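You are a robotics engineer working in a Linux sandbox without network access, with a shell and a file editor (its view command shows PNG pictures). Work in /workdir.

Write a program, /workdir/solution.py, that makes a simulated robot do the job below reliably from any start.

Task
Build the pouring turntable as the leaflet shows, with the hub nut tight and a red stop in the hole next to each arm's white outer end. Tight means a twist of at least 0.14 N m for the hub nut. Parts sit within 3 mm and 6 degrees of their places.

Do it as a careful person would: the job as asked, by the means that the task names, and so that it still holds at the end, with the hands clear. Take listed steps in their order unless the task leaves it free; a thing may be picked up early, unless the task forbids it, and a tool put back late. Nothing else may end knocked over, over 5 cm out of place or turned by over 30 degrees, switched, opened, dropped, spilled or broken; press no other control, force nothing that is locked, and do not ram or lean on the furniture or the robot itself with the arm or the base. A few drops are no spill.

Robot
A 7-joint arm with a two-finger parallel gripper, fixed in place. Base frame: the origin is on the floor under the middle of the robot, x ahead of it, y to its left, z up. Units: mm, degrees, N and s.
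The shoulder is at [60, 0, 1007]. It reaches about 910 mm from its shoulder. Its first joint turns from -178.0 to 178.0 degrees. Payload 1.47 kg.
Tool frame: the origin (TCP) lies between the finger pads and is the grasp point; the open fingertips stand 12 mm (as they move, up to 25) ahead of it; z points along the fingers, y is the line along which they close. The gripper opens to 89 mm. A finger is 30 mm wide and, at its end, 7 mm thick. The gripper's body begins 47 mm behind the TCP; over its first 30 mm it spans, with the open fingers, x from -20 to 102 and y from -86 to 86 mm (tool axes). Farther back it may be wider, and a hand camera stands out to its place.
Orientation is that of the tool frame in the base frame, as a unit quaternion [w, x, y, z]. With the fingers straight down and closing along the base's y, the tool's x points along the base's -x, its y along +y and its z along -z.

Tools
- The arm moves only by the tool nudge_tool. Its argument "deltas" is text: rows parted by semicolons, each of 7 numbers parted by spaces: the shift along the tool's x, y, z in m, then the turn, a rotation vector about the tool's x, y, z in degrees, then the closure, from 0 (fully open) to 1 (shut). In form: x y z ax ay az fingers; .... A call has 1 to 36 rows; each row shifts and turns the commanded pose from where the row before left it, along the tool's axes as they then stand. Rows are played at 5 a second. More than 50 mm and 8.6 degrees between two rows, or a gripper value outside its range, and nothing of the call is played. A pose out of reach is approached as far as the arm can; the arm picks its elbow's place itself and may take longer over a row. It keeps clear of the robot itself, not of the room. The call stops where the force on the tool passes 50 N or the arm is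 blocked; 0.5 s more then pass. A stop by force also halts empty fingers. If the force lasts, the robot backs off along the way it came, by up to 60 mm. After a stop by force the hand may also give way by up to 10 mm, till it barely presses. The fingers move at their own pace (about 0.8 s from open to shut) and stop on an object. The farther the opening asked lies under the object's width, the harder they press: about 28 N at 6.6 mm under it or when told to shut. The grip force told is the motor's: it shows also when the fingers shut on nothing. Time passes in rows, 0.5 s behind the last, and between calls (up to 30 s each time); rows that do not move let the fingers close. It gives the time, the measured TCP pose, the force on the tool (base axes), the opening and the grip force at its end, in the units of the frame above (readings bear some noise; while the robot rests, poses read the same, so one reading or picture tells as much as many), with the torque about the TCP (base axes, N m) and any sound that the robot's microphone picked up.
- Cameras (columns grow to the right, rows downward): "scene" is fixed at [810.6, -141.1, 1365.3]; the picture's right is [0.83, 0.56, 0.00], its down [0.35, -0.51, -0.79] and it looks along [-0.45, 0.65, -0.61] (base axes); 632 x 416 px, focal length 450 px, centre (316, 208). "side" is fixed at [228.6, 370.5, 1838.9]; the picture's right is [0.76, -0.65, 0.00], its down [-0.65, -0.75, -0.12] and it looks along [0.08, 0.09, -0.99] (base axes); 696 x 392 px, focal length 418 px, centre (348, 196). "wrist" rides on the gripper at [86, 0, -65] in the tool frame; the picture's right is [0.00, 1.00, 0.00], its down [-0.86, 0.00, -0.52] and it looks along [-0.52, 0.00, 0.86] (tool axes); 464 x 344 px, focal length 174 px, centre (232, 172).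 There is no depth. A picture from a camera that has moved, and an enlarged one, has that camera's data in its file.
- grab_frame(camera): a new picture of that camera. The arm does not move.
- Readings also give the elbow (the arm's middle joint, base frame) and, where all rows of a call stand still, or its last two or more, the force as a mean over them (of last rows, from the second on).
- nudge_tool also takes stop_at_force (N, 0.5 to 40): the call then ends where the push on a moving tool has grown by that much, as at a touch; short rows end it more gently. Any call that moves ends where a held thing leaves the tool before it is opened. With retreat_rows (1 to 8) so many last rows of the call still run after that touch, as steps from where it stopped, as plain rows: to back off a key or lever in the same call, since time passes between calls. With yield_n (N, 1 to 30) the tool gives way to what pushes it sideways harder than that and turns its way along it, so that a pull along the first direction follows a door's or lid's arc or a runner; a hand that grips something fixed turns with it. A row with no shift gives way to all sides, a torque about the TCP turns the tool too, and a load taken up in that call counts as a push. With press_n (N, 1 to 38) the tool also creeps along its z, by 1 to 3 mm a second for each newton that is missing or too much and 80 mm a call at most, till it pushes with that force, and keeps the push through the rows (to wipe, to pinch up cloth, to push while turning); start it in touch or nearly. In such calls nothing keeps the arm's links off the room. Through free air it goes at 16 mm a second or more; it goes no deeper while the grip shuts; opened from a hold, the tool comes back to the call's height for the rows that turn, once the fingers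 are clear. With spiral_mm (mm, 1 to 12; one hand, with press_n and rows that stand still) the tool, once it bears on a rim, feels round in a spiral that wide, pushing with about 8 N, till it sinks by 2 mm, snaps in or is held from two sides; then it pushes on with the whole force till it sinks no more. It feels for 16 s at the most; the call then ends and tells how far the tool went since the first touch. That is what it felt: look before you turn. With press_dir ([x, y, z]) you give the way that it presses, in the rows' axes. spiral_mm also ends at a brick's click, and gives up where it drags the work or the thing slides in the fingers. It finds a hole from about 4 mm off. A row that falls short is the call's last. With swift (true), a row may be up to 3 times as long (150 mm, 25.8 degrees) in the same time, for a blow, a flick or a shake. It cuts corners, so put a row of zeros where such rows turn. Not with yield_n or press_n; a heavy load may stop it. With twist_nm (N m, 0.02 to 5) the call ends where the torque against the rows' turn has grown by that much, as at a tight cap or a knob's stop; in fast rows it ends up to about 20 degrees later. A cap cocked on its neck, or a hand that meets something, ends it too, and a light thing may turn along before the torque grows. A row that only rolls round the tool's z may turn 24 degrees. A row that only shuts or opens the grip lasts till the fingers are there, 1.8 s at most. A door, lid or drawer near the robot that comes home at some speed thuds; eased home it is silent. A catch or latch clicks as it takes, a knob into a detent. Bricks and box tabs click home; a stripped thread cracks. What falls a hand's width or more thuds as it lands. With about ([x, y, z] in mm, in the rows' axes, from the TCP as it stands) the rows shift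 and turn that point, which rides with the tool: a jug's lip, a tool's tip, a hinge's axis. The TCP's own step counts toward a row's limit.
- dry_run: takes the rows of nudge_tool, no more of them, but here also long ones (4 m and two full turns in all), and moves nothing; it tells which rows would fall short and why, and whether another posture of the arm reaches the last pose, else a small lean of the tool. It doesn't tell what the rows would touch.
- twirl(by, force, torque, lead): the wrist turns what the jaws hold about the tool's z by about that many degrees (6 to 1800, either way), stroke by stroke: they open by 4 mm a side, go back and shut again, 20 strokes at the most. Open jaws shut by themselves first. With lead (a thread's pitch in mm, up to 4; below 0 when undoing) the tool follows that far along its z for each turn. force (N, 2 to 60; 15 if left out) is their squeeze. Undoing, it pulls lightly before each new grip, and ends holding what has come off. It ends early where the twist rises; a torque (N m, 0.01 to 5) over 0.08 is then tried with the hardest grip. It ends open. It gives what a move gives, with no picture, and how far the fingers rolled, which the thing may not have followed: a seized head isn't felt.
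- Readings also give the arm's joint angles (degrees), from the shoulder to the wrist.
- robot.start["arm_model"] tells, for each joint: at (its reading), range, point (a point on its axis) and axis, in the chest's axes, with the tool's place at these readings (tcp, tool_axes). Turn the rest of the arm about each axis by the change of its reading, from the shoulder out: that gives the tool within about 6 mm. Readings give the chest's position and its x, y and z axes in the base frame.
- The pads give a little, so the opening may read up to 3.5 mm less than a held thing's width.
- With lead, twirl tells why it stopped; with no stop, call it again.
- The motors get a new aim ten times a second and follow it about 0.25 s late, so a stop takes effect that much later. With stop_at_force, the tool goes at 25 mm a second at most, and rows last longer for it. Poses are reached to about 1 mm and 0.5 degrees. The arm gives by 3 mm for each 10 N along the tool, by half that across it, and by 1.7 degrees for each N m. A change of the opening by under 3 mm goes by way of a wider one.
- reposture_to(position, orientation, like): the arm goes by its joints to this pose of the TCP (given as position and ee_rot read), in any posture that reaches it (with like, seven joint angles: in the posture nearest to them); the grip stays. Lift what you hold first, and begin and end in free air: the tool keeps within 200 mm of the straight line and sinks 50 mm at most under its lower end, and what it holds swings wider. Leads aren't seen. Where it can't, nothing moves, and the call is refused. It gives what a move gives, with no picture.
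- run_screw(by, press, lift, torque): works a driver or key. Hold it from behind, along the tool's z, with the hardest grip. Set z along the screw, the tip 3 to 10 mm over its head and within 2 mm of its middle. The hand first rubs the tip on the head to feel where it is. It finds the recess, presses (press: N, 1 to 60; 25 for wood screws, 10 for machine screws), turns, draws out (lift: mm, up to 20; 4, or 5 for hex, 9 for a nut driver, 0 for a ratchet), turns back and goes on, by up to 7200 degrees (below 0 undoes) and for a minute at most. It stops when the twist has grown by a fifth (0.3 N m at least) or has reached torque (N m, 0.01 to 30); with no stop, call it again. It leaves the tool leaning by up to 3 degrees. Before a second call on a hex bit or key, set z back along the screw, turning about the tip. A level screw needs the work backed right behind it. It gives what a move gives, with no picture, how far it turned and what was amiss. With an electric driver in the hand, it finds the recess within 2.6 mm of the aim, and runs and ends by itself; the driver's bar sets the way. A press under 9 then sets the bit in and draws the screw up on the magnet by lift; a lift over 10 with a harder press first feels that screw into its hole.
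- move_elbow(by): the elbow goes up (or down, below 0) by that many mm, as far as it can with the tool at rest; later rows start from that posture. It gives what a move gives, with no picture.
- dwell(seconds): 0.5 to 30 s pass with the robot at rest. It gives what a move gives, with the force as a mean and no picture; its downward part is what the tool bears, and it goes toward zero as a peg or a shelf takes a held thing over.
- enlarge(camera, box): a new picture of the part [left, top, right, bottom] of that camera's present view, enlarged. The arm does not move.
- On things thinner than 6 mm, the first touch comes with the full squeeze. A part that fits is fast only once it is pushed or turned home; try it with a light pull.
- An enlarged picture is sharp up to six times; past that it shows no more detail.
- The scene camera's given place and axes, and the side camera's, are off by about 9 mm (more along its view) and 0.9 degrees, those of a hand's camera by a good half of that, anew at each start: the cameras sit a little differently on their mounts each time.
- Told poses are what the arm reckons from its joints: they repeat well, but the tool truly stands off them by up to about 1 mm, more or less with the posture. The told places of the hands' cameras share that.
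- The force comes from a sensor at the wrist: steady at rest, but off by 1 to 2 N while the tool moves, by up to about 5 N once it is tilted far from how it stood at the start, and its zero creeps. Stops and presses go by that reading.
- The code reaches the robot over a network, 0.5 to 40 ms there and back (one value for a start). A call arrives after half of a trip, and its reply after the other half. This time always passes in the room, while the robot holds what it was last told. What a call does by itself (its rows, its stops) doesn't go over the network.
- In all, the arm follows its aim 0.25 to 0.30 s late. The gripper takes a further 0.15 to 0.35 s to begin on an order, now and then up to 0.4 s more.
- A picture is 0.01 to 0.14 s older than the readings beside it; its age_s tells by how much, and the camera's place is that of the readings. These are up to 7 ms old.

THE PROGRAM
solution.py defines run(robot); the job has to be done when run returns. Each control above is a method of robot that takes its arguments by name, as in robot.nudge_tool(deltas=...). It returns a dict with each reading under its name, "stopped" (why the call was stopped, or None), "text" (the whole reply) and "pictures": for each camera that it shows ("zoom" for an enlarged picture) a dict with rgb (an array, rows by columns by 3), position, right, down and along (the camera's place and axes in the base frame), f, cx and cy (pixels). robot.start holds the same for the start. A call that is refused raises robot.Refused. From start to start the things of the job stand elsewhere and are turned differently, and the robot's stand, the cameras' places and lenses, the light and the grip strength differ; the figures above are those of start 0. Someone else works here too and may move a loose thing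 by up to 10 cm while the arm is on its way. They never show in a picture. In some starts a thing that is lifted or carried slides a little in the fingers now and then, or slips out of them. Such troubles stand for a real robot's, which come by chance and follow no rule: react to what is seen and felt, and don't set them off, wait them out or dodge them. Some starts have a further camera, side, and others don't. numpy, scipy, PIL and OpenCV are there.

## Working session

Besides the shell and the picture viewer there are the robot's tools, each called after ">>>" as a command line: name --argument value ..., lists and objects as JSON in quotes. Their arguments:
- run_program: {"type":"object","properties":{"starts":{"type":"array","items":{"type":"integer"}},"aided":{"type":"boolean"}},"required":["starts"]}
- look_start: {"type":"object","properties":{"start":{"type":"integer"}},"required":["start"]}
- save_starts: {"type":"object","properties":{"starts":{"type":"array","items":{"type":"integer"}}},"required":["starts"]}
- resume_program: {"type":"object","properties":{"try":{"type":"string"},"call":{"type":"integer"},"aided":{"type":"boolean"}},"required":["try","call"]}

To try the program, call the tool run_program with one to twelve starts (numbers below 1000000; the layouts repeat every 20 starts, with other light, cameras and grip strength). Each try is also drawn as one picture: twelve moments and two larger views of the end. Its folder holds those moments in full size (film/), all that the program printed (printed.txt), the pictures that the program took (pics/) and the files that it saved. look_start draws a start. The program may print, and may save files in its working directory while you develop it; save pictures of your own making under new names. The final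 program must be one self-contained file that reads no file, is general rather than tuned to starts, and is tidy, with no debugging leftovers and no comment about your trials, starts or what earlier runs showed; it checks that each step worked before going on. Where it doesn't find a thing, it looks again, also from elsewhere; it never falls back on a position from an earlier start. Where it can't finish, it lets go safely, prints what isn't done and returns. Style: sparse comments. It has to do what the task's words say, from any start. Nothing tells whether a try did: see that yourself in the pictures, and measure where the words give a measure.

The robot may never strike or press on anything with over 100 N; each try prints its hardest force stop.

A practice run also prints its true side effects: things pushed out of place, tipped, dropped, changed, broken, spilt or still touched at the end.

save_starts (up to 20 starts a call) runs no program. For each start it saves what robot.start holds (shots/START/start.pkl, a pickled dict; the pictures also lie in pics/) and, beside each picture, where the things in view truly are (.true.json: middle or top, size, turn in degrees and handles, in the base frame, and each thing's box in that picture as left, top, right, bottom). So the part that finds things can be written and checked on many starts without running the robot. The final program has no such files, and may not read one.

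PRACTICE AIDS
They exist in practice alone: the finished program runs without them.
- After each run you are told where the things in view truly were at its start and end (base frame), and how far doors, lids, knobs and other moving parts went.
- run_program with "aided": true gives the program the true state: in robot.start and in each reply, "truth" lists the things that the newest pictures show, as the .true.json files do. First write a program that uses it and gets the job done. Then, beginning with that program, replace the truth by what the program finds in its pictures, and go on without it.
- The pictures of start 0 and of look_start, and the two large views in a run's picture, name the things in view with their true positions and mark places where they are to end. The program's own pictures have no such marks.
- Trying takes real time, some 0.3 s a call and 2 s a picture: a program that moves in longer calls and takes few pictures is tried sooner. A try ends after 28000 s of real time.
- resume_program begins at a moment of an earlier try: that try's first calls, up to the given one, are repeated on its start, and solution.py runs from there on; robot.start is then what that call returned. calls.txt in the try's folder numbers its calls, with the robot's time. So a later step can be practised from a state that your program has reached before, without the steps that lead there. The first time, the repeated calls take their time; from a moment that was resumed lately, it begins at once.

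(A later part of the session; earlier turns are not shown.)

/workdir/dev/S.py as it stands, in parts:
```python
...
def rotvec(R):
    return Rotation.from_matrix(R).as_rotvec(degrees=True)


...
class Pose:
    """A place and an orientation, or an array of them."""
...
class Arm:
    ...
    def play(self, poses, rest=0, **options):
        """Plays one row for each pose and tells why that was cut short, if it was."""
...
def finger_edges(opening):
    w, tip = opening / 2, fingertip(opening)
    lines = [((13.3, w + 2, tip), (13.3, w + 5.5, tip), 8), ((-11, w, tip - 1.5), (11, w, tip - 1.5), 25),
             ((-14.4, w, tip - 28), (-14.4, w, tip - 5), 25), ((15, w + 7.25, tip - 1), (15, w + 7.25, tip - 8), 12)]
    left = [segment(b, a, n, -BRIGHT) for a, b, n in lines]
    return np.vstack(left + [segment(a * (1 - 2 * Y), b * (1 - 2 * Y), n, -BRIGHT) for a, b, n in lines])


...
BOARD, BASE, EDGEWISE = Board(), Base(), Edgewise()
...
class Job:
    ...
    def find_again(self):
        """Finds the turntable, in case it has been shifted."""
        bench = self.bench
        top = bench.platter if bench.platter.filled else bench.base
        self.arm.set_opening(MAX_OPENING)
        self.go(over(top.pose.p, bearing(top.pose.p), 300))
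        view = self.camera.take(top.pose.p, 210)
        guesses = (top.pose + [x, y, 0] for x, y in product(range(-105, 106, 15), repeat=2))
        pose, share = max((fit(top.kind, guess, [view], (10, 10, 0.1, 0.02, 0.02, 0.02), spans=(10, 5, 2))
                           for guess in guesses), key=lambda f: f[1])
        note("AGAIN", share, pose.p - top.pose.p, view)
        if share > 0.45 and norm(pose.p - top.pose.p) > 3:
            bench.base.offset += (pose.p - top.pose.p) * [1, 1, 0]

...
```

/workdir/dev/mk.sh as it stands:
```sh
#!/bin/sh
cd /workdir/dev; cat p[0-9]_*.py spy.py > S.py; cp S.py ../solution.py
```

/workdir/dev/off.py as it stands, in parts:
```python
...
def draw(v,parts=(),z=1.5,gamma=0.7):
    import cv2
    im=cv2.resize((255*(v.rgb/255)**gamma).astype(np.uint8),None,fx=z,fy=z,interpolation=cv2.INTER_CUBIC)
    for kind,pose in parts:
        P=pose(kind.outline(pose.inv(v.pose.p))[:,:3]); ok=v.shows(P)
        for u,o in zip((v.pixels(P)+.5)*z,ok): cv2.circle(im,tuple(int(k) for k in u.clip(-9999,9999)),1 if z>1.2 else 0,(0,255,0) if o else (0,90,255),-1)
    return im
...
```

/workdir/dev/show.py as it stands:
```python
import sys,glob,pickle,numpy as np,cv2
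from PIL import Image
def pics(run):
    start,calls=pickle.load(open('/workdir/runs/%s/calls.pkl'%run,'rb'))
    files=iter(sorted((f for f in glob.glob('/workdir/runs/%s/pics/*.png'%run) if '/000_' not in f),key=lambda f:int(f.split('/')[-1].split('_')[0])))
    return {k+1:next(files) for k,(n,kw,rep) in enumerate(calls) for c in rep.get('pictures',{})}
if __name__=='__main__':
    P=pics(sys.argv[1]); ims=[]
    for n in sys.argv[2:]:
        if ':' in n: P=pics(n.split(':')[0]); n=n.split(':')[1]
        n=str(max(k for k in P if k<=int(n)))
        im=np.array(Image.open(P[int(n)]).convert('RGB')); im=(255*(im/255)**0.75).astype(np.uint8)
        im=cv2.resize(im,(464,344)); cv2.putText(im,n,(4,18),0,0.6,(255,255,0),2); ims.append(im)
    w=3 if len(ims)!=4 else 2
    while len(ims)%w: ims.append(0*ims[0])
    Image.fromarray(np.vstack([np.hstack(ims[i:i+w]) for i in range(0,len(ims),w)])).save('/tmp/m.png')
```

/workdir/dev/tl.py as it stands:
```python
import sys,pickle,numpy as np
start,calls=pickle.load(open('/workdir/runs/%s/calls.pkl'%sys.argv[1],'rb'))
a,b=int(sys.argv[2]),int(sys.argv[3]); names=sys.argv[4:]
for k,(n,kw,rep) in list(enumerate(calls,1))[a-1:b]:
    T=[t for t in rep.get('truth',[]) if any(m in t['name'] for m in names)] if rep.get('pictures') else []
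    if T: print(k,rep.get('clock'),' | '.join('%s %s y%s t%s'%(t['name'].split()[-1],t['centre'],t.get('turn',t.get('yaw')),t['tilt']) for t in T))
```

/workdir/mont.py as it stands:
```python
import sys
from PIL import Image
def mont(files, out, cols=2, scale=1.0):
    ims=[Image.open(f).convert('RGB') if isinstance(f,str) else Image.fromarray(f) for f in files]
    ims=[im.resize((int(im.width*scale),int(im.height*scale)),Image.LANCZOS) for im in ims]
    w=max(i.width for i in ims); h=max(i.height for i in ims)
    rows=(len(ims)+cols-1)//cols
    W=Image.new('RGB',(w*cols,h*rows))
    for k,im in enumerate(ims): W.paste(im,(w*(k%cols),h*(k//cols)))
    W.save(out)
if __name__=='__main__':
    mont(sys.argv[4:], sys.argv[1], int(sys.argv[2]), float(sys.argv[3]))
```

```bash
cd /workdir/dev; awk '$1>=230 && $1<=325' ../runs/025_start35/log.txt | cut -c1-150 | grep -v "inhand\|MISS"; python tl.py 025_start35 205 330 ball cage| awk '{$1="";print}' | sort | uniq -c | sort -k1,1nr | head -14; awk '$1>=285 && $1<=304' ../runs/025_start38/log.txt | cut -c1-150; python show.py 025_start35 247 269 306 025_start38:300 301 575
```

```text
230  332 track cage 0.07 [-0.8 -0.6  0.7] -6.91 yaw_err -7.3 <pic 227>
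230  332 TROUBLE the cage is not where it was
230  332   hemmed stop 0.43
230  332   hemmed stop inf
234  339 inspect hub :93(t0 z0) stop:94(e1) stop:92(e0) stop:88(e1) stop:61(e10 t62/51) [372.4 397.1 741.8]
234  339 plan stop 1.59 29 [10.  0. 25.] 0.00 [416.9  -1.1  35.3 -32.6]
236  347 pregrasp stop 0.93 [-0.6 -0.6 -0.1] [-0.3  1.1  0. ] <pic 236>
239  352 gripped 16.00 [ 0.1 -0.1  0.2]
240  353 PARK [572.4 347.7 788.8] 0.00 0.00
243  360   down [ 0.4  0.3 -2. ] [0.1 0.  0.4]
250  368 inspect stop:93(e1) [572.4 347.7 741.8]
250  368   hemmed stop 0.41
250  368   hemmed stop 1.45
257  376 survey plat:95(e2 t26/26) hub :96(t20 z3) arm:99(e1) arm:98(e2) arm:95(e8 t11/11) arm:94(e1) stop:94(e1 t47/51) stop:93(e1) stop:87(e1) stop:
261  389 inspect plat:94(e2 t26/26) arm:96(e1) stop:67(e10 t60/0) [438.9 573.6 741.8]
261  389 plan platter 0.43 45 [-10.    0.   18.6] 30.00 [605.4   0.5  58.6 -36.6]
263  402 pregrasp platter 0.72 [0.  0.5 0. ] [-0.2 -0.1 -0.1] <pic 263>
266  407 gripped 31.70 [ 0.4  0.1 -0.3]
271  414 lower [ 0.9  0.1 40.3] [-0.1 -1.   0.1] stopped in row 6: the force on
280  422 lower [ 1.2 -0.2 41.4] [ 0.3 -0.9 -0.4] stopped in row 6: the force on
285  428 lower [ 0.4  0.  41.6] [ 0.5 -0.8 -0.4] stopped in row 6: the force on
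290  434 lower [ 0.5  0.7 41.4] [ 0.  -0.6 -0.5] stopped in row 6: the force on
295  440 lower [ 1.2  0.5 41.3] [ 0.8 -0.8 -0.2] stopped in row 6: the force on
300  445 lower [ 0.6  0.1 41.7] [ 0.3 -0.5 -0.1] stopped in row 6: the force on
301  447 TROUBLE the platter does not go into its seat
301  447 PARK [298.3 694.8 783.4] 25.44 0.00
305  455   down [-0.5  0.4 -0.7] [ 0.7 -0.7 -1.9]
311  462 inspect plat:99(e1) arm:81(e22 t11/0) [298.3 694.8 741.8]
311  462   hemmed stop 0.48
311  462   hemmed stop 2.15
315  471 inspect arm:99(e1) arm:97(e1) stop:94(e1) stop:90(e1) stop:40(e11 t105/51) [315.2 463.  741.8]
315  471 plan stop 2.55 29 [-10.   -0.   23.5] 30.00 [397.  -65.4  24.9 -71.3]
317  481 pregrasp stop 0.94 [0.2 0.4 0.2] [-0.3 -0.4  0. ] <pic 317>
320  486 gripped 16.00 [ 0.3 -0.3 -1.8]
321  487 PARK [654.7 127.5 770.2] 60.00 90.00
325  499   down [ 0.4  0.1 -2.1] [ 1.1 -1.2  1.7]
     22  None cage [460.0, 488.0, 769.0] y121.0 t0 | ball [425.0, 546.0, 770.0] y164.0 t9 | ball [392.0, 487.0, 770.0] y-106.0 t1 | ball [528.0, 490.0, 770.0] y-26.0 t41 | ball [494.0, 429.0, 770.0] y114.0 t0 | ball [427.0, 429.0, 770.0] y-132.0 t0 | ball [493.0, 547.0, 770.0] y2.0 t7
     12  None cage [460.0, 488.0, 769.0] y121.0 t0 | ball [424.0, 546.0, 770.0] y163.0 t5 | ball [392.0, 487.0, 770.0] y-106.0 t1 | ball [528.0, 490.0, 770.0] y-26.0 t41 | ball [494.0, 429.0, 770.0] y114.0 t0 | ball [427.0, 429.0, 770.0] y-132.0 t0 | ball [493.0, 548.0, 770.0] y2.0 t3
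      3  None cage [460.0, 488.0, 769.0] y121.0 t0 | ball [425.0, 546.0, 770.0] y164.0 t9 | ball [392.0, 487.0, 770.0] y-106.0 t1 | ball [528.0, 490.0, 770.0] y-26.0 t41 | ball [494.0, 429.0, 770.0] y114.0 t1 | ball [427.0, 429.0, 770.0] y-132.0 t0 | ball [493.0, 547.0, 770.0] y2.0 t7
      2  None cage [460.0, 488.0, 769.0] y121.0 t0 | ball [425.0, 546.0, 770.0] y162.0 t6 | ball [392.0, 487.0, 770.0] y-106.0 t1 | ball [528.0, 490.0, 770.0] y-26.0 t41 | ball [494.0, 429.0, 770.0] y114.0 t0 | ball [427.0, 429.0, 770.0] y-132.0 t0 | ball [493.0, 548.0, 770.0] y2.0 t3
290  443 inspect hub :96(t0 z0) stop:97(e2 t88/90) [539.8 256.5 742.3]
290  443 plan hub nut 0.06 43 [ 0.   0.  18.7] 0.00 [471.3  -0.2  40.5  -6.7]
293  448 pregrasp hub nut 0.87 [ 0.4 -0.1 -0.5] [ 0.4 -0.9  0.2] <pic 293>
296  453 gripped 28.50 [-0.6  0.   0.7]
300  459 inhand hub nut 0.91 [-0.7  0.   0.6] [-0.6 -0.2 -0. ] <pic 300>
301  459 track platter 0.30 [-1.  -3.2 -0.5] 0.07 yaw_err -0.0 <pic 301>
301  459 TROUBLE the platter is not where it was
301  459 PARK [538.4 255.1 772.2] 0.59 0.00
304  466   down [ 0.   0.7 -1.4] [-0.5  0.2  0.6]
```

View /tmp/m.png

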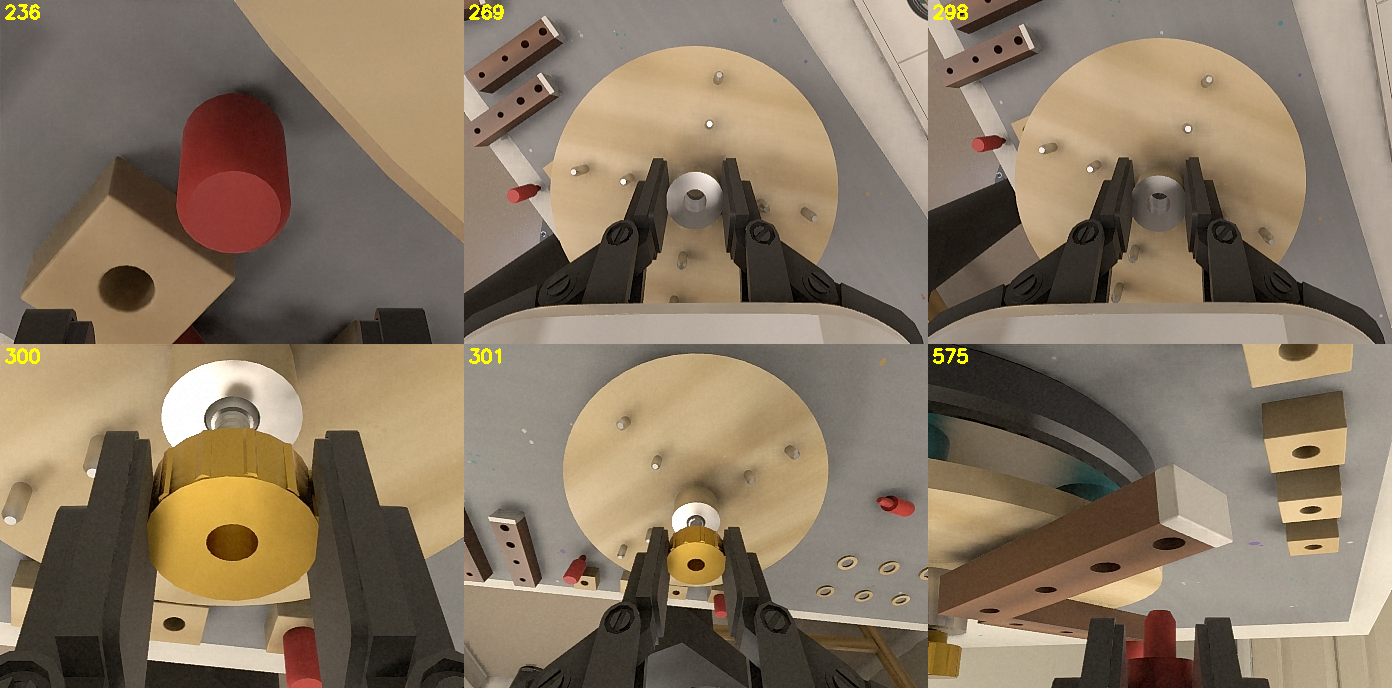

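```bash
cd /workdir/dev; awk '$1>=210 && $1<=230' ../runs/025_start35/log.txt | cut -c1-150;  awk '$1>=266 && $1<=272' ../runs/025_start35/log.txt | cut -c1-150; awk '$1>=236 && $1<=289' ../runs/025_start38/log.txt | cut -c1-150; python tl.py 025_start38 230 302 platter | awk '{$1="";print}' | uniq -c; awk '$1>=555 && $1<=625' ../runs/025_start38/log.txt | cut -c1-130 | grep -v "sits"
```

```text
211  299 inhand platter 0.93 [ 0.  0. -0.] [ 0.  -0.  -0.1] <pic 211>
213  302 TROUBLE INJECTED at the hover, 6 mm off
221  306 survey hub :98(t20 z3) arm:99(e1) arm:98(e2) arm:95(e1) arm:95(e7 t11/11) stop:94(e1) stop:94(e1) stop:93(e1 t48/51) stop:84(e1)
221  306   hemmed stop 0.04
224  318 AGAIN 0.41 [-40.2 -10.    0. ] <pic 224>
230  332 track cage 0.07 [-0.8 -0.6  0.7] -6.91 yaw_err -7.3 <pic 227>
230  332 TROUBLE the cage is not where it was
230  332   hemmed stop 0.43
230  332   hemmed stop inf
266  407 gripped 31.70 [ 0.4  0.1 -0.3]
269  411 inhand platter 0.89 [-0.9 -0.   1.2] [-0.2 -0.9  1.4] <pic 269>
271  414 lower [ 0.9  0.1 40.3] [-0.1 -1.   0.1] stopped in row 6: the force on
271  414 MISS
236  359 TROUBLE INJECTED at the hover, 0 mm off
244  362 survey hub :95(t3 z77) hub :79(t1 z47) arm:99(e1) arm:98(e1) arm:98(e1) arm:97(e2) stop:97(e2 t91/90) stop:90(e1) stop:87(e1) stop:83(e2)
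247  368 AGAIN 0.91 [ 0.3 -0.1  0. ] <pic 247>
253  384 track platter 0.90 [ 0.3 -0.1 -0.3] 0.01 yaw_err -0.1 <pic 250>
253  384 audit xxxxxxxxx.........
259  392 inspect hub :98(t0 z78) arm:95(e2) stop:96(e1) stop:86(e1) [354.6 453.3 742.3]
265  404 inspect hub :88(t1 z78) stop:97(e2) [354.  453.1 742.3]
265  404 plan hub nut 0.06 43 [ 0.   0.  18.7] 0.00 [476.1  -1.1  50.3   2.9]
268  412 pregrasp hub nut 0.84 [-0.3 -0.  -0.6] [1.3 0.2 0.2] <pic 268>
271  416 gripped 28.90 [-1.9  0.9  0.5]
272  418 PARK [538.3 255.1 772.2] 0.00 0.00
276  427   down [ 0.8  1.4 -0.9] [-0.2  0.4  0.3]
284  436 inspect hub :95(t0 z0) stop:96(e2 t88/90) [538.3 255.1 742.3]
     16  None platter [354.0, 453.0, 795.0] y0.0 t0
      7  None platter [351.0, 448.0, 795.0] y0.0 t0
555 1035 pregrasp stop 0.96 [-0.1  0.3  0.3] [ 0.  -0.4  0.3] <pic 555>
558 1040 gripped 15.90 [-0.6 -0.3  0.5]
558 1040 WAY OUT [-9.4  3.4  0. ]
562 1048 inhand stop 0.77 [-1.5 -0.1  0.7] [-0.4  1.   0.4] <pic 562>
563 1048   parent arm 0.94 [ 0.5  0.7 -0.1] 0.28 <pic 563>
565 1050 lower [-0.5 -0.1  6.9] [-0.5 -0.2 -0.2] stopped in row 5: the force on
565 1050 MISS
568 1053 inhand stop 0.75 [-1.   0.1  0.9] [ 0.1 -0.1 -0.1] <pic 568>
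569 1053   parent arm 0.96 [-0.1  1.8 -0.2] -0.27 <pic 569>
571 1056 lower [-0.6  0.2  7.6] [-0.8 -0.5  0.1] stopped in row 5: the force on
571 1056 MISS
574 1058 inhand stop 0.60 [-1.  -0.1  1. ] [-0.2  0.5  0.2] <pic 574>
575 1058   parent arm 0.29 [-0.4 -4.4  0.6] 3.42 <pic 575>
575 1058 TROUBLE the arm is not where it was
575 1058 PARK [154.  532.4 773.3] 48.61 90.00
579 1067   down [-0.1  0.5 -0.4] [-0.5 -0.2  0.7]
586 1077 inspect stop:99(e2 t93/90) [154.  532.4 742.3]
589 1081 AGAIN 0.59 [-0.2  0.6 -0. ] <pic 589>
593 1096 track platter 0.56 [-0.1  0.5 -0.1] -0.52 yaw_err -0.2 <pic 591>
595 1106 SETTLE [ 0.1  0.  -1.8]
600 1117 track platter 0.73 [-0.1 -0.4 -0.3] 0.05 yaw_err -0.2 <pic 598>
600 1117 audit xxxxxxxxxxxxxxxxx.
604 1125 inspect  [351.5 445.2 742.3]
608 1129 inspect stop:99(e3 t95/90) [163.8 531.5 742.3]
608 1129 plan stop 3.02 29 [-10.    0.   23.5] 40.00 [529.6 -53.   75.9 141.4]
610 1135 pregrasp stop 0.94 [-0.4  0.  -2.7] [1.2 5.9 0.1] <pic 610>
613 1140 gripped 15.50 [-0.5  0.   0.1]
616 1146 inhand stop 0.57 [-0.  -0.   1.6] [-0.6  1.4  0.5] <pic 616>
617 1146   parent arm 0.95 [ 0.3  1.1 -0.3] -0.25 <pic 617>
619 1148 lower [-0.2 -0.4  6.9] [-0.5 -0.2 -0.6] stopped in row 5: the force on
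619 1148 MISS
622 1151 inhand stop 0.76 [-1.2 -0.   1.2] [-0.1  0.   0.1] <pic 622>
623 1151   parent arm 0.95 [ 0.1  1.5 -0.2] -0.66 <pic 623>
625 1154 lower [-0.1  0.2  7.3] [-0.5 -0.2 -0.5] stopped in row 5: the force on
625 1154 MISS
```

```bash
cd /workdir/runs; for f in 01[6-9]*/log.txt 02*/log.txt; do awk '/ AGAIN /{s=$4; getline; t=($0~/track platter/)?"P":"B"; print t, s}' $f; done | sort | awk '{a[$1]=a[$1]" "$2} END{for(k in a)print k,a[k]}' | fold -w 200
```

```text
B  0.27 0.28 0.32 0.41 0.43 0.45 0.59 0.59 0.61 0.63 0.63 0.64 0.66 0.70 0.70 0.72 0.75 0.80 0.81 0.84 0.85 0.87 0.88 0.92 0.93 0.93 0.95 0.98 0.98 0.99 0.99 0.99 1.00 1.00 1.00 1.00 1.00 1.00 1.00 1.
00 1.00 1.00 1.00 1.00 1.00 1.00 1.00 1.00 1.00 1.00 1.00 1.00 1.00 1.00 1.00 1.00
P  0.15 0.35 0.42 0.43 0.44 0.46 0.48 0.49 0.50 0.50 0.52 0.53 0.53 0.54 0.55 0.56 0.57 0.58 0.58 0.58 0.59 0.59 0.61 0.64 0.64 0.65 0.65 0.66 0.68 0.68 0.69 0.69 0.70 0.71 0.73 0.73 0.73 0.73 0.73 0.
74 0.74 0.74 0.76 0.76 0.76 0.76 0.76 0.77 0.77 0.77 0.77 0.77 0.78 0.78 0.78 0.79 0.79 0.81 0.81 0.81 0.81 0.81 0.81 0.82 0.82 0.84 0.84 0.85 0.85 0.86 0.86 0.86 0.86 0.87 0.87 0.87 0.87 0.87 0.88 0.
88 0.88 0.88 0.88 0.89 0.89 0.89 0.91 0.91 0.91 0.92 0.93 0.93 0.95 0.95 0.96 0.96 0.97 0.98 0.99 0.99 0.99 1.00 1.00
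```

```bash
cd /workdir/dev; sed -i 's/if share > 0.45 and norm(pose.p - top.pose.p) > 3:/if share > (0.4 if top is bench.platter else 0.6) and norm(pose.p - top.pose.p) > 3:/' p6_job.py; ./mk.sh; python -c "import S"; cp S.py S026.py
```

```text
(no output)
```

>>> run_program --starts '[31,34,20,38,40,42,44,47]' --aided true

```text
start 31: the program ran to its end; ended at 1090 s after 582 calls; force stops 0; side effects: none; picture: runs/026_start31/film.png
truly, at the start (base frame, mm): ball cage middle [566.0, 356.0, 749.0], turned 62.0 degrees; steel ball middle [399.0, 186.0, 750.0], turned -178.0 degrees; steel ball middle [488.0, 120.0, 750.0], turned -167.0 degrees; steel ball middle [271.0, 252.0, 739.0], turned 50.0 degrees; steel ball middle [503.0, 228.0, 750.0], turned -132.0 degrees; steel ball middle [472.0, 467.0, 750.0], turned 36.0 degrees; steel ball middle [521.0, 187.0, 750.0], turned 91.0 degrees; turntable platter middle [168.0, 740.0, 756.0], turned 139.0 degrees; turntable arm middle [-84.0, 647.0, 748.0], turned 111.0 degrees; canvas stop middle [57.0, 451.0, 747.0], turned -22.0 degrees; turntable arm middle [23.0, 606.0, 748.0], turned 45.0 degrees; canvas stop middle [156.0, 510.0, 749.0], turned -58.0 degrees; turntable arm middle [64.0, 565.0, 748.0], turned 45.0 degrees; canvas stop middle [211.0, 419.0, 758.0], turned -152.0 degrees; turntable arm middle [105.0, 524.0, 748.0], turned 45.0 degrees; canvas stop middle [187.0, 314.0, 747.0], turned 4.0 degrees
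truly, at the end (base frame, mm): ball cage middle [318.0, 488.0, 769.0], turned 105.0 degrees; steel ball middle [253.0, 505.0, 770.0], turned -117.0 degrees; steel ball middle [384.0, 470.0, 770.0], turned 60.0 degrees; steel ball middle [336.0, 423.0, 770.0], turned -107.0 degrees; steel ball middle [300.0, 553.0, 770.0], turned 130.0 degrees; turntable platter middle [317.0, 488.0, 795.0], turned 86.0 degrees; turntable arm middle [323.0, 571.0, 795.0], turned 87.0 degrees; canvas stop middle [325.0, 611.0, 807.0], turned 6.0 degrees; turntable arm middle [235.0, 493.0, 795.0], turned 176.0 degrees; canvas stop middle [309.0, 365.0, 807.0], turned 44.0 degrees; turntable arm middle [312.0, 405.0, 795.0], turned -94.0 degrees; canvas stop middle [440.0, 480.0, 807.0], turned -142.0 degrees; turntable arm middle [400.0, 483.0, 795.0], turned -4.0 degrees; canvas stop middle [195.0, 496.0, 807.0], turned -1.0 degrees; hub nut middle [318.0, 488.0, 820.0], turned -79.0 degrees; turntable base middle [318.0, 488.0, 781.0], turned -45.0 degrees

start 34: the program ran to its end; ended at 1435 s after 873 calls; force stops 0; side effects: none; picture: runs/026_start34/film.png
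truly, at the start (base frame, mm): ball cage middle [748.0, 378.0, 749.0], turned 130.0 degrees; steel ball middle [341.0, 640.0, 750.0], turned 155.0 degrees; steel ball middle [633.0, 474.0, 750.0], turned 67.0 degrees; steel ball middle [626.0, 165.0, 750.0], turned 121.0 degrees; steel ball middle [529.0, 222.0, 750.0], turned 118.0 degrees; steel ball middle [671.0, 287.0, 750.0], turned 43.0 degrees; steel ball middle [653.0, 228.0, 750.0], turned 72.0 degrees; turntable platter middle [304.0, 778.0, 756.0], turned -45.0 degrees; turntable arm middle [67.0, 726.0, 748.0], turned -37.0 degrees; canvas stop middle [314.0, 535.0, 758.0], turned 109.0 degrees; turntable arm middle [165.0, 677.0, 748.0], turned 45.0 degrees; canvas stop middle [312.0, 482.0, 760.0], turned -45.0 degrees; turntable arm middle [206.0, 636.0, 748.0], turned 45.0 degrees; canvas stop middle [298.0, 417.0, 747.0], turned 174.0 degrees; turntable arm middle [247.0, 595.0, 748.0], turned 45.0 degrees; canvas stop middle [386.0, 447.0, 758.0], turned -91.0 degrees
truly, at the end (base frame, mm): ball cage middle [459.0, 559.0, 769.0], turned 94.0 degrees; steel ball middle [403.0, 522.0, 770.0], turned 31.0 degrees; steel ball middle [463.0, 491.0, 770.0], turned 4.0 degrees; steel ball middle [516.0, 597.0, 770.0], turned 30.0 degrees; steel ball middle [520.0, 529.0, 770.0], turned -37.0 degrees; steel ball middle [455.0, 627.0, 770.0], turned -85.0 degrees; steel ball middle [398.0, 590.0, 770.0], turned -25.0 degrees; turntable platter middle [459.0, 559.0, 795.0], turned -177.0 degrees; turntable arm middle [377.0, 555.0, 795.0], turned -178.0 degrees; canvas stop middle [466.0, 436.0, 807.0], turned 62.0 degrees; turntable arm middle [455.0, 642.0, 795.0], turned 93.0 degrees; canvas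 stop middle [453.0, 682.0, 807.0], turned -22.0 degrees; turntable arm middle [543.0, 564.0, 795.0], turned 3.0 degrees; canvas stop middle [583.0, 567.0, 807.0], turned -174.0 degrees; turntable arm middle [464.0, 476.0, 795.0], turned -87.0 degrees; canvas stop middle [559.0, 660.0, 749.0], turned 135.0 degrees
Not done: there is no progress. Still to be fitted: stop.

start 20: the program ran to its end; ended at 888 s after 470 calls; force stops 0; side effects: none; picture: runs/026_start20/film.png
truly, at the start (base frame, mm): ball cage middle [662.0, 341.0, 749.0], turned 61.0 degrees; steel ball middle [580.0, 197.0, 750.0], turned -174.0 degrees; steel ball middle [493.0, 412.0, 750.0], turned 31.0 degrees; steel ball middle [499.0, 282.0, 750.0], turned 57.0 degrees; steel ball middle [411.0, 280.0, 750.0], turned 170.0 degrees; steel ball middle [554.0, 513.0, 750.0], turned -17.0 degrees; steel ball middle [365.0, 342.0, 750.0], turned 60.0 degrees; turntable platter middle [233.0, 778.0, 756.0], turned -45.0 degrees; turntable arm middle [-34.0, 724.0, 748.0], turned 145.0 degrees; canvas stop middle [179.0, 465.0, 747.0], turned -103.0 degrees; turntable arm middle [94.0, 677.0, 748.0], turned 45.0 degrees; canvas stop middle [262.0, 511.0, 758.0], turned 12.0 degrees; turntable arm middle [113.0, 602.0, 748.0], turned -127.0 degrees; canvas stop middle [281.0, 443.0, 760.0], turned -45.0 degrees; turntable arm middle [176.0, 595.0, 748.0], turned 45.0 degrees; canvas stop middle [357.0, 434.0, 749.0], turned 135.0 degrees
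truly, at the end (base frame, mm): ball cage middle [389.0, 559.0, 769.0], turned -92.0 degrees; steel ball middle [330.0, 527.0, 770.0], turned 12.0 degrees; steel ball middle [392.0, 627.0, 770.0], turned -67.0 degrees; steel ball middle [450.0, 591.0, 770.0], turned 134.0 degrees; steel ball middle [387.0, 491.0, 770.0], turned -168.0 degrees; steel ball middle [447.0, 523.0, 770.0], turned 135.0 degrees; steel ball middle [332.0, 595.0, 770.0], turned 25.0 degrees; turntable platter middle [389.0, 559.0, 795.0], turned 11.0 degrees; turntable arm middle [470.0, 576.0, 795.0], turned 11.0 degrees; canvas stop middle [510.0, 583.0, 807.0], turned -58.0 degrees; turntable arm middle [373.0, 640.0, 795.0], turned 101.0 degrees; canvas stop middle [268.0, 536.0, 807.0], turned 156.0 degrees; turntable arm middle [308.0, 543.0, 795.0], turned -169.0 degrees; canvas stop middle [365.0, 679.0, 807.0], turned 18.0 degrees; turntable arm middle [405.0, 478.0, 795.0], turned -80.0 degrees; canvas stop middle [412.0, 439.0, 807.0], turned -72.0 degrees

start 38: the program ran to its end; ended at 1292 s after 677 calls; force stops 0; side effects: none; picture: runs/026_start38/film.png
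truly, at the start (base frame, mm): ball cage middle [584.0, 327.0, 749.0], turned -87.0 degrees; steel ball middle [363.0, 186.0, 750.0], turned -36.0 degrees; steel ball middle [363.0, 250.0, 750.0], turned -12.0 degrees; steel ball middle [411.0, 199.0, 750.0], turned 41.0 degrees; steel ball middle [310.0, 326.0, 750.0], turned 93.0 degrees; steel ball middle [400.0, 101.0, 739.0], turned 110.0 degrees; steel ball middle [568.0, 112.0, 750.0], turned 28.0 degrees; turntable platter middle [266.0, 665.0, 756.0], turned 44.0 degrees; turntable arm middle [30.0, 722.0, 748.0], turned 79.0 degrees; canvas stop middle [186.0, 439.0, 758.0], turned -156.0 degrees; turntable arm middle [59.0, 571.0, 748.0], turned 45.0 degrees; canvas stop middle [194.0, 332.0, 747.0], turned -107.0 degrees; turntable arm middle [100.0, 530.0, 748.0], turned 45.0 degrees; canvas stop middle [286.0, 366.0, 749.0], turned 136.0 degrees; turntable arm middle [141.0, 489.0, 748.0], turned 45.0 degrees; canvas stop middle [284.0, 298.0, 760.0], turned -45.0 degrees
truly, at the end (base frame, mm): ball cage middle [354.0, 452.0, 769.0], turned -51.0 degrees; steel ball middle [287.0, 442.0, 770.0], turned 37.0 degrees; steel ball middle [397.0, 399.0, 770.0], turned -73.0 degrees; steel ball middle [330.0, 389.0, 770.0], turned 78.0 degrees; steel ball middle [421.0, 463.0, 770.0], turned -48.0 degrees; steel ball middle [378.0, 515.0, 770.0], turned 23.0 degrees; steel ball middle [311.0, 505.0, 770.0], turned -180.0 degrees; turntable platter middle [354.0, 452.0, 795.0], turned -37.0 degrees; turntable arm middle [287.0, 502.0, 795.0], turned 143.0 degrees; canvas stop middle [429.0, 550.0, 807.0], turned -159.0 degrees; turntable arm middle [404.0, 518.0, 795.0], turned 52.0 degrees; canvas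 stop middle [280.0, 354.0, 807.0], turned -74.0 degrees; turntable arm middle [420.0, 402.0, 795.0], turned -36.0 degrees; canvas stop middle [255.0, 525.0, 807.0], turned 69.0 degrees; turntable arm middle [304.0, 386.0, 795.0], turned -127.0 degrees; canvas stop middle [452.0, 378.0, 807.0], turned -90.0 degrees

start 40: the program ran to its end; ended at 1223 s after 673 calls; force stops 0; side effects: none; picture: runs/026_start40/film.png
truly, at the start (base frame, mm): ball cage middle [662.0, 341.0, 749.0], turned 61.0 degrees; steel ball middle [580.0, 197.0, 750.0], turned -174.0 degrees; steel ball middle [493.0, 412.0, 750.0], turned 31.0 degrees; steel ball middle [499.0, 282.0, 750.0], turned 57.0 degrees; steel ball middle [411.0, 280.0, 750.0], turned 170.0 degrees; steel ball middle [554.0, 513.0, 750.0], turned -17.0 degrees; steel ball middle [365.0, 342.0, 750.0], turned 60.0 degrees; turntable platter middle [233.0, 778.0, 756.0], turned -45.0 degrees; turntable arm middle [-34.0, 724.0, 748.0], turned 145.0 degrees; canvas stop middle [179.0, 465.0, 747.0], turned -103.0 degrees; turntable arm middle [94.0, 677.0, 748.0], turned 45.0 degrees; canvas stop middle [262.0, 511.0, 758.0], turned 12.0 degrees; turntable arm middle [113.0, 602.0, 748.0], turned -127.0 degrees; canvas stop middle [281.0, 443.0, 760.0], turned -45.0 degrees; turntable arm middle [176.0, 595.0, 748.0], turned 45.0 degrees; canvas stop middle [357.0, 434.0, 749.0], turned 135.0 degrees
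truly, at the end (base frame, mm): ball cage middle [389.0, 558.0, 769.0], turned 95.0 degrees; steel ball middle [450.0, 529.0, 770.0], turned 108.0 degrees; steel ball middle [395.0, 491.0, 770.0], turned 104.0 degrees; steel ball middle [383.0, 626.0, 770.0], turned 115.0 degrees; steel ball middle [333.0, 519.0, 770.0], turned -136.0 degrees; steel ball middle [445.0, 598.0, 770.0], turned 79.0 degrees; steel ball middle [328.0, 587.0, 770.0], turned -178.0 degrees; turntable platter middle [388.0, 558.0, 795.0], turned -61.0 degrees; turntable arm middle [429.0, 487.0, 795.0], turned -60.0 degrees; canvas stop middle [495.0, 619.0, 807.0], turned -4.0 degrees; turntable arm middle [347.0, 631.0, 795.0], turned 120.0 degrees; canvas stop middle [328.0, 666.0, 807.0], turned 122.0 degrees; turntable arm middle [460.0, 599.0, 795.0], turned 29.0 degrees; canvas stop middle [283.0, 497.0, 807.0], turned 11.0 degrees; turntable arm middle [317.0, 517.0, 795.0], turned -149.0 degrees; canvas stop middle [450.0, 452.0, 807.0], turned -65.0 degrees

start 42: the program ran to its end; ended at 822 s after 441 calls; force stops 0; side effects: none; picture: runs/026_start42/film.png
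truly, at the start (base frame, mm): ball cage middle [508.0, 313.0, 749.0], turned -46.0 degrees; steel ball middle [413.0, 108.0, 739.0], turned -41.0 degrees; steel ball middle [432.0, 397.0, 750.0], turned 81.0 degrees; steel ball middle [251.0, 374.0, 750.0], turned -136.0 degrees; steel ball middle [414.0, 227.0, 750.0], turned 153.0 degrees; steel ball middle [277.0, 246.0, 739.0], turned -149.0 degrees; steel ball middle [459.0, 197.0, 750.0], turned 17.0 degrees; turntable platter middle [139.0, 743.0, 756.0], turned -49.0 degrees; turntable arm middle [-86.0, 639.0, 748.0], turned 114.0 degrees; canvas stop middle [163.0, 511.0, 758.0], turned -9.0 degrees; turntable arm middle [16.0, 590.0, 748.0], turned -148.0 degrees; canvas stop middle [141.0, 378.0, 747.0], turned -131.0 degrees; turntable arm middle [64.0, 565.0, 748.0], turned 45.0 degrees; canvas stop middle [184.0, 366.0, 758.0], turned 79.0 degrees; turntable arm middle [105.0, 524.0, 748.0], turned 45.0 degrees; canvas stop middle [193.0, 326.0, 747.0], turned 131.0 degrees
truly, at the end (base frame, mm): ball cage middle [319.0, 488.0, 769.0], turned -25.0 degrees; steel ball middle [380.0, 459.0, 770.0], turned -31.0 degrees; steel ball middle [256.0, 516.0, 770.0], turned 101.0 degrees; steel ball middle [312.0, 556.0, 770.0], turned -116.0 degrees; steel ball middle [263.0, 449.0, 770.0], turned -176.0 degrees; steel ball middle [374.0, 527.0, 770.0], turned -139.0 degrees; steel ball middle [325.0, 420.0, 770.0], turned 48.0 degrees; turntable platter middle [318.0, 488.0, 795.0], turned 0.0 degrees; turntable arm middle [236.0, 489.0, 795.0], turned 180.0 degrees; canvas stop middle [319.0, 611.0, 807.0], turned -74.0 degrees; turntable arm middle [401.0, 488.0, 795.0], turned -1.0 degrees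; canvas stop middle [441.0, 487.0, 807.0], turned -99.0 degrees; turntable arm middle [319.0, 571.0, 795.0], turned 90.0 degrees; canvas stop middle [196.0, 489.0, 807.0], turned 127.0 degrees; turntable arm middle [318.0, 405.0, 795.0], turned -90.0 degrees; canvas stop middle [318.0, 365.0, 807.0], turned 176.0 degrees

start 44: the program ran to its end; ended at 1270 s after 705 calls; force stops 0; side effects: none; picture: runs/026_start44/film.png
truly, at the start (base frame, mm): ball cage middle [575.0, 350.0, 749.0], turned -144.0 degrees; steel ball middle [627.0, 154.0, 750.0], turned -120.0 degrees; steel ball middle [518.0, 545.0, 750.0], turned 35.0 degrees; steel ball middle [433.0, 143.0, 739.0], turned -112.0 degrees; steel ball middle [491.0, 129.0, 750.0], turned -137.0 degrees; steel ball middle [356.0, 295.0, 750.0], turned -160.0 degrees; steel ball middle [469.0, 156.0, 750.0], turned 141.0 degrees; turntable platter middle [189.0, 766.0, 756.0], turned 142.0 degrees; turntable arm middle [36.0, 682.0, 748.0], turned 137.0 degrees; canvas stop middle [203.0, 417.0, 758.0], turned -24.0 degrees; turntable arm middle [94.0, 606.0, 748.0], turned 45.0 degrees; canvas stop middle [240.0, 379.0, 758.0], turned 37.0 degrees; turntable arm middle [135.0, 565.0, 748.0], turned 45.0 degrees; canvas stop middle [259.0, 329.0, 747.0], turned -161.0 degrees; turntable arm middle [176.0, 524.0, 748.0], turned 45.0 degrees; canvas stop middle [314.0, 361.0, 758.0], turned 3.0 degrees
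truly, at the end (base frame, mm): ball cage middle [389.0, 488.0, 769.0], turned -76.0 degrees; steel ball middle [324.0, 506.0, 770.0], turned -72.0 degrees; steel ball middle [373.0, 554.0, 770.0], turned -87.0 degrees; steel ball middle [438.0, 535.0, 770.0], turned -94.0 degrees; steel ball middle [405.0, 421.0, 770.0], turned -65.0 degrees; steel ball middle [453.0, 469.0, 770.0], turned -167.0 degrees; steel ball middle [340.0, 441.0, 770.0], turned 170.0 degrees; turntable platter middle [389.0, 489.0, 795.0], turned 178.0 degrees; turntable arm middle [306.0, 492.0, 795.0], turned 177.0 degrees; canvas stop middle [512.0, 483.0, 807.0], turned -23.0 degrees; turntable arm middle [392.0, 572.0, 795.0], turned 88.0 degrees; canvas stop middle [384.0, 366.0, 807.0], turned 149.0 degrees; turntable arm middle [471.0, 485.0, 795.0], turned -2.0 degrees; canvas stop middle [266.0, 494.0, 807.0], turned -141.0 degrees; turntable arm middle [386.0, 406.0, 795.0], turned -92.0 degrees; canvas stop middle [393.0, 612.0, 807.0], turned -66.0 degrees

start 47: the program ran to its end; ended at 424 s after 296 calls; force stops 0; side effects: none; picture: runs/026_start47/film.png
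truly, at the start (base frame, mm): ball cage middle [699.0, 240.0, 749.0], turned -155.0 degrees; steel ball middle [378.0, 330.0, 750.0], turned 69.0 degrees; steel ball middle [467.0, 260.0, 750.0], turned 43.0 degrees; steel ball middle [463.0, 311.0, 750.0], turned -66.0 degrees; steel ball middle [537.0, 180.0, 750.0], turned 49.0 degrees; steel ball middle [563.0, 369.0, 750.0], turned 9.0 degrees; steel ball middle [512.0, 150.0, 750.0], turned -11.0 degrees; turntable platter middle [245.0, 726.0, 756.0], turned 28.0 degrees; turntable arm middle [7.0, 574.0, 737.0], turned -44.0 degrees; canvas stop middle [266.0, 426.0, 758.0], turned -154.0 degrees; turntable arm middle [129.0, 571.0, 748.0], turned 45.0 degrees; canvas stop middle [319.0, 384.0, 758.0], turned -28.0 degrees; turntable arm middle [170.0, 530.0, 748.0], turned 45.0 degrees; canvas stop middle [316.0, 337.0, 760.0], turned -45.0 degrees; turntable arm middle [211.0, 489.0, 748.0], turned 45.0 degrees; canvas stop middle [360.0, 261.0, 758.0], turned 22.0 degrees
truly, at the end (base frame, mm): ball cage middle [699.0, 240.0, 749.0], turned -155.0 degrees; steel ball middle [378.0, 330.0, 750.0], turned 69.0 degrees; steel ball middle [467.0, 260.0, 750.0], turned 43.0 degrees; steel ball middle [463.0, 311.0, 750.0], turned -66.0 degrees; steel ball middle [537.0, 180.0, 750.0], turned 49.0 degrees; steel ball middle [563.0, 369.0, 750.0], turned 9.0 degrees; steel ball middle [512.0, 150.0, 750.0], turned -11.0 degrees; turntable platter middle [245.0, 726.0, 756.0], turned 28.0 degrees; turntable arm middle [7.0, 574.0, 737.0], turned -44.0 degrees; canvas stop middle [266.0, 426.0, 758.0], turned -154.0 degrees; turntable arm middle [129.0, 571.0, 748.0], turned 45.0 degrees; canvas stop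 middle [319.0, 384.0, 758.0], turned -28.0 degrees; turntable arm middle [170.0, 530.0, 748.0], turned 45.0 degrees; canvas stop middle [316.0, 337.0, 760.0], turned -45.0 degrees; turntable arm middle [211.0, 489.0, 748.0], turned 45.0 degrees; canvas stop middle [360.0, 261.0, 758.0], turned 22.0 degrees
Not done: there is no progress. Still to be fitted: cage, ball, ball, ball, ball, ball, ball, platter, hub nut, arm, arm, arm, arm, stop, stop, stop, stop.
```

```bash
cd /workdir/dev; head -30 ../runs/026_start47/log.txt | cut -c1-230; python show.py 026_start47 3 14 22 24 26 28
```

```text
 13   18 calibrated [422.6 450.4 770.2] 0.82 [ 0.8  6.3 -4.6]
 20   22 survey cage:90(e16) ball:91(e11) ball:84(e10) ball:80(e14) ball:79(e10) ball:72(e13) ball:66(e13) ball:48(e148) plat:96(e21) hub :96(t46 z-4) arm:100(e18) arm:99(e14) arm:98(e16) arm:97(e22) stop:92(e10) stop:90(e12) stop
 25   31 inspect cage:54(e10) [705.5 251.5 750.2]
 25   31 plan cage 0.76 45 [ 0.   0.  21.6] 0.00 [604.7  -0.7  60.    3.9]
 28   37 pregrasp cage 0.79 [ 3.4  1.4 -0. ] [0.3 0.  0.1] <pic 28>
 31   42 gripped 0.00 [ 0.3  0.2 -0.1]
 33   45 TROUBLE the grip missed the cage
 41   50 survey cage:90(e17) ball:83(e10) ball:79(e10) ball:78(e13) ball:75(e12) ball:75(e12) ball:61(e11) ball:56(e140) ball:40(e31) plat:95(e21) hub :97(t46 z-4) arm:100(e18) arm:99(e14) arm:99(e16) arm:95(e22) stop:94(e10) stop
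 46   59 inspect cage:51(e10) [704.8 252.2 750.2]
 46   59 plan cage 0.76 45 [ 0.   0.  21.6] 0.00 [604.4  -0.6  59.9   3.8]
 49   65 pregrasp cage 0.79 [ 3.4  2.4 -0. ] [0.3 0.  0.1] <pic 49>
 52   69 gripped 0.00 [ 0.1  0.2 -0.5]
 54   73 TROUBLE the grip missed the cage
 61   76 survey cage:91(e17) ball:85(e10) ball:83(e11) ball:81(e13) ball:76(e13) ball:74(e12) ball:69(e10) ball:42(e208) plat:96(e21) hub :94(t46 z-4) arm:99(e16) arm:99(e18) arm:99(e14) arm:97(e21) stop:94(e10) stop:90(e11) stop:
 65   85 inspect cage:53(e10) ball:43(e157) [704.9 252.4 750.2]
 65   85 plan cage 0.76 45 [ 0.   0.  21.6] 0.00 [604.4  -0.7  59.9   3.9]
 67   89 pregrasp cage 0.77 [ 3.5  2.1 -0. ] [0.3 0.  0.2] <pic 67>
 70   94 gripped 0.00 [ 0.   0.  -0.5]
 72   98 TROUBLE the grip missed the cage
 79  101 survey cage:90(e16) ball:83(e13) ball:80(e12) ball:78(e10) ball:78(e11) ball:73(e13) ball:63(e10) ball:44(e205) plat:95(e21) hub :94(t46 z-4) arm:99(e16) arm:99(e18) arm:99(e14) arm:97(e22) stop:92(e10) stop:88(e10) stop:
 83  108 inspect ball:63(e11) ball:61(e11) ball:59(e11) hub :59(t31 z-6) stop:55(e9) stop:48(e14 t47/0) stop:46(e11) stop:40(e8) [334.1 355.7 750.2]
 88  117 inspect ball:83(e12) [462.3 495.6 750.2]
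 93  122 inspect ball:65(e12) ball:59(e13) ball:55(e12) ball:53(e14) hub :46(t77 z3) stop:62(e11) [490.2 185.5 750.2]
 97  127 inspect  [637.8  50.5 750.2]
101  131 inspect cage:54(e12) [779.5 205.5 750.2]
105  137 inspect cage:53(e11) ball:41(e151) [694.8 236.  750.2]
105  137 plan cage 0.76 45 [ 0.   0.  21.6] 0.00 [604.6  -0.8  60.3   4. ]
107  142 pregrasp cage 0.17 [ 2.3  0.5 -0. ] [ 0.1 -0.1  0.4] <pic 107>
107  142 TROUBLE the cage has moved
111  146 inspect cage:52(e10) [694.3 241.2 750.2]
```

View /tmp/m.png

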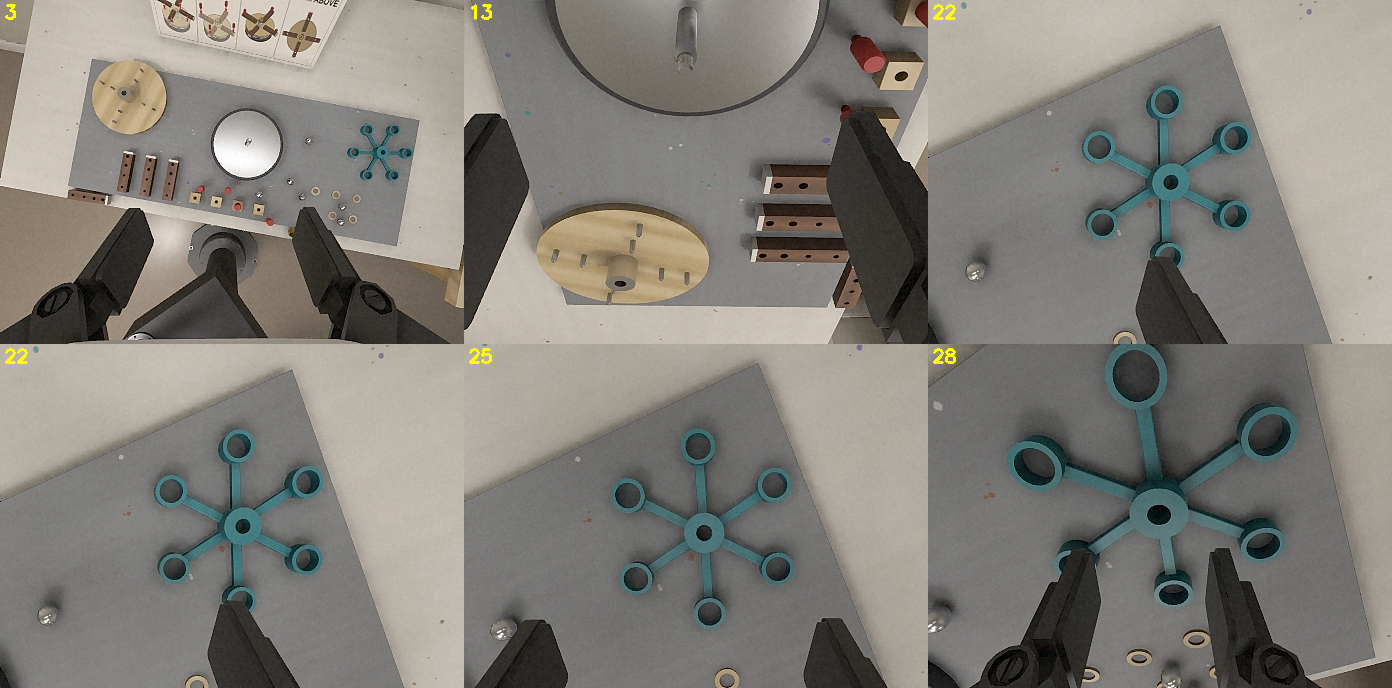

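```bash
cd /workdir/dev; cat > t22.py <<'E'
import off,S,sys,cv2,numpy as np
from S import *
calls=[]; cal=S.calibrate
def hook(camera,bv,fv,base):
    out=cal(camera,bv,fv,base); calls.append((bv,fv,base,out,camera.mount)); print(len(bv),base,out,camera.mount.p,rotvec(camera.mount.R)); return out
S.calibrate=hook
job,fr=off.play(sys.argv[1],13)
bv,fv,base,out,mount=calls[-1]
ims=[]
class F(Kind):
    def __init__(s,o): s.o=o
    def outline(s,eye): return finger_edges(s.o)
for v in bv: ims.append(off.draw(v,[(BASE,Pose(out[0]))],z=1))
for v in fv[:2]: ims.append(off.draw(v,[(F(v.opening),v.tool)],z=1))
cv2.imwrite('/tmp/m.png',np.vstack([np.hstack(ims[i:i+3]) for i in range(0,6,3)])[...,::-1])
E
python t22.py 026_start47; grep -h calibrated ../runs/02*/log.txt | awk '{print $0}' | sort -u | awk '{printf "%s | ", substr($0,21)} NR%3==0{print ""}'
```

```text
1 [417.9 456.7 770.3] (array([421.5, 457.6, 765. ]), 1.0) [-0.1  0.1 -0.1] [ 0.1  0.2 -0. ]
4 [417.9 456.7 770.3] (array([422.6, 450.4, 770.2]), 0.822111359192316) [ 0.8  6.3 -4.6] [ 0.1  1.  -2.1]
[316.2 487.7 761.8] 1.00 [-3.5  0.1 -1.2] | [423.1 521.5 761.8] 1.00 [-1.8 -7.6  0.2] | [318.8 488.7 762.1] 1.00 [-1.5 -0.7  8. ] | 
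[353.  452.4 762.3] 0.99 [-6.2  2.2 -8.4] | [354.6 592.3 762. ] 1.00 [ 0.3 -4.7 -1.8] | [354.8 592.3 762. ] 0.99 [ 0.2 -4.7 -1.8] | 
[387.9 558.4 762.1] 1.00 [-2.1  1.1 -6.2] | [389.3 488.8 762.1] 1.00 [ 2.6 -3.9  4. ] | [493.7 522.2 762. ] 0.97 [-3.2 -1.9 19.4] | 
[388.1 487.  762.3] 1.00 [-1.6  3.6 -9.1] | [389.5 418.3 763.2] 1.00 [-1.6  2.9 -3.8] | [389.5 418.4 763.2] 1.00 [-1.5  2.9 -3.8] | 
[422.6 450.4 770.2] 0.82 [ 0.8  6.3 -4.6] | [318.7 488.7 762.3] 1.00 [-1.5 -0.7  8. ] | [318.8 488.8 762.3] 1.00 [-1.5 -0.7  8. ] | 
[319.4 487.8 761.6] 0.99 [ 0.3  6.1 -2.1] | [353.9 453.1 762.2] 0.99 [-1.1  1.2  5. ] | [354.  453.2 762.3] 1.00 [-1.1  1.2  5. ] | 
[389.8 558.5 762.9] 1.00 [-0.7 -2.2 -0.1] | [389.8 558.6 762.9] 1.00 [-0.7 -2.2 -0.1] | [390.4 487.3 762.1] 1.00 [-5.9  4.6 -6.8] | 
[459.7 559.4 762.1] 0.99 [ 3.3 -5.8  1.4] | [459.8 487.8 761.8] 0.99 [ 4.3  5.  -1. ] | [459.8 559.2 761.9] 0.99 [ 3.2 -5.8  1.4] | 
[459.9 487.8 761.8] 0.99 [ 4.3  5.  -1. ] | [495.2 523.  762.3] 0.99 [0.8 1.7 2.2] | [351.6 522.7 762. ] 0.99 [ 4.5 -3.  11. ] | 
[387.4 488.  762.1] 1.00 [-2.   4.4 -5.9] | 
```

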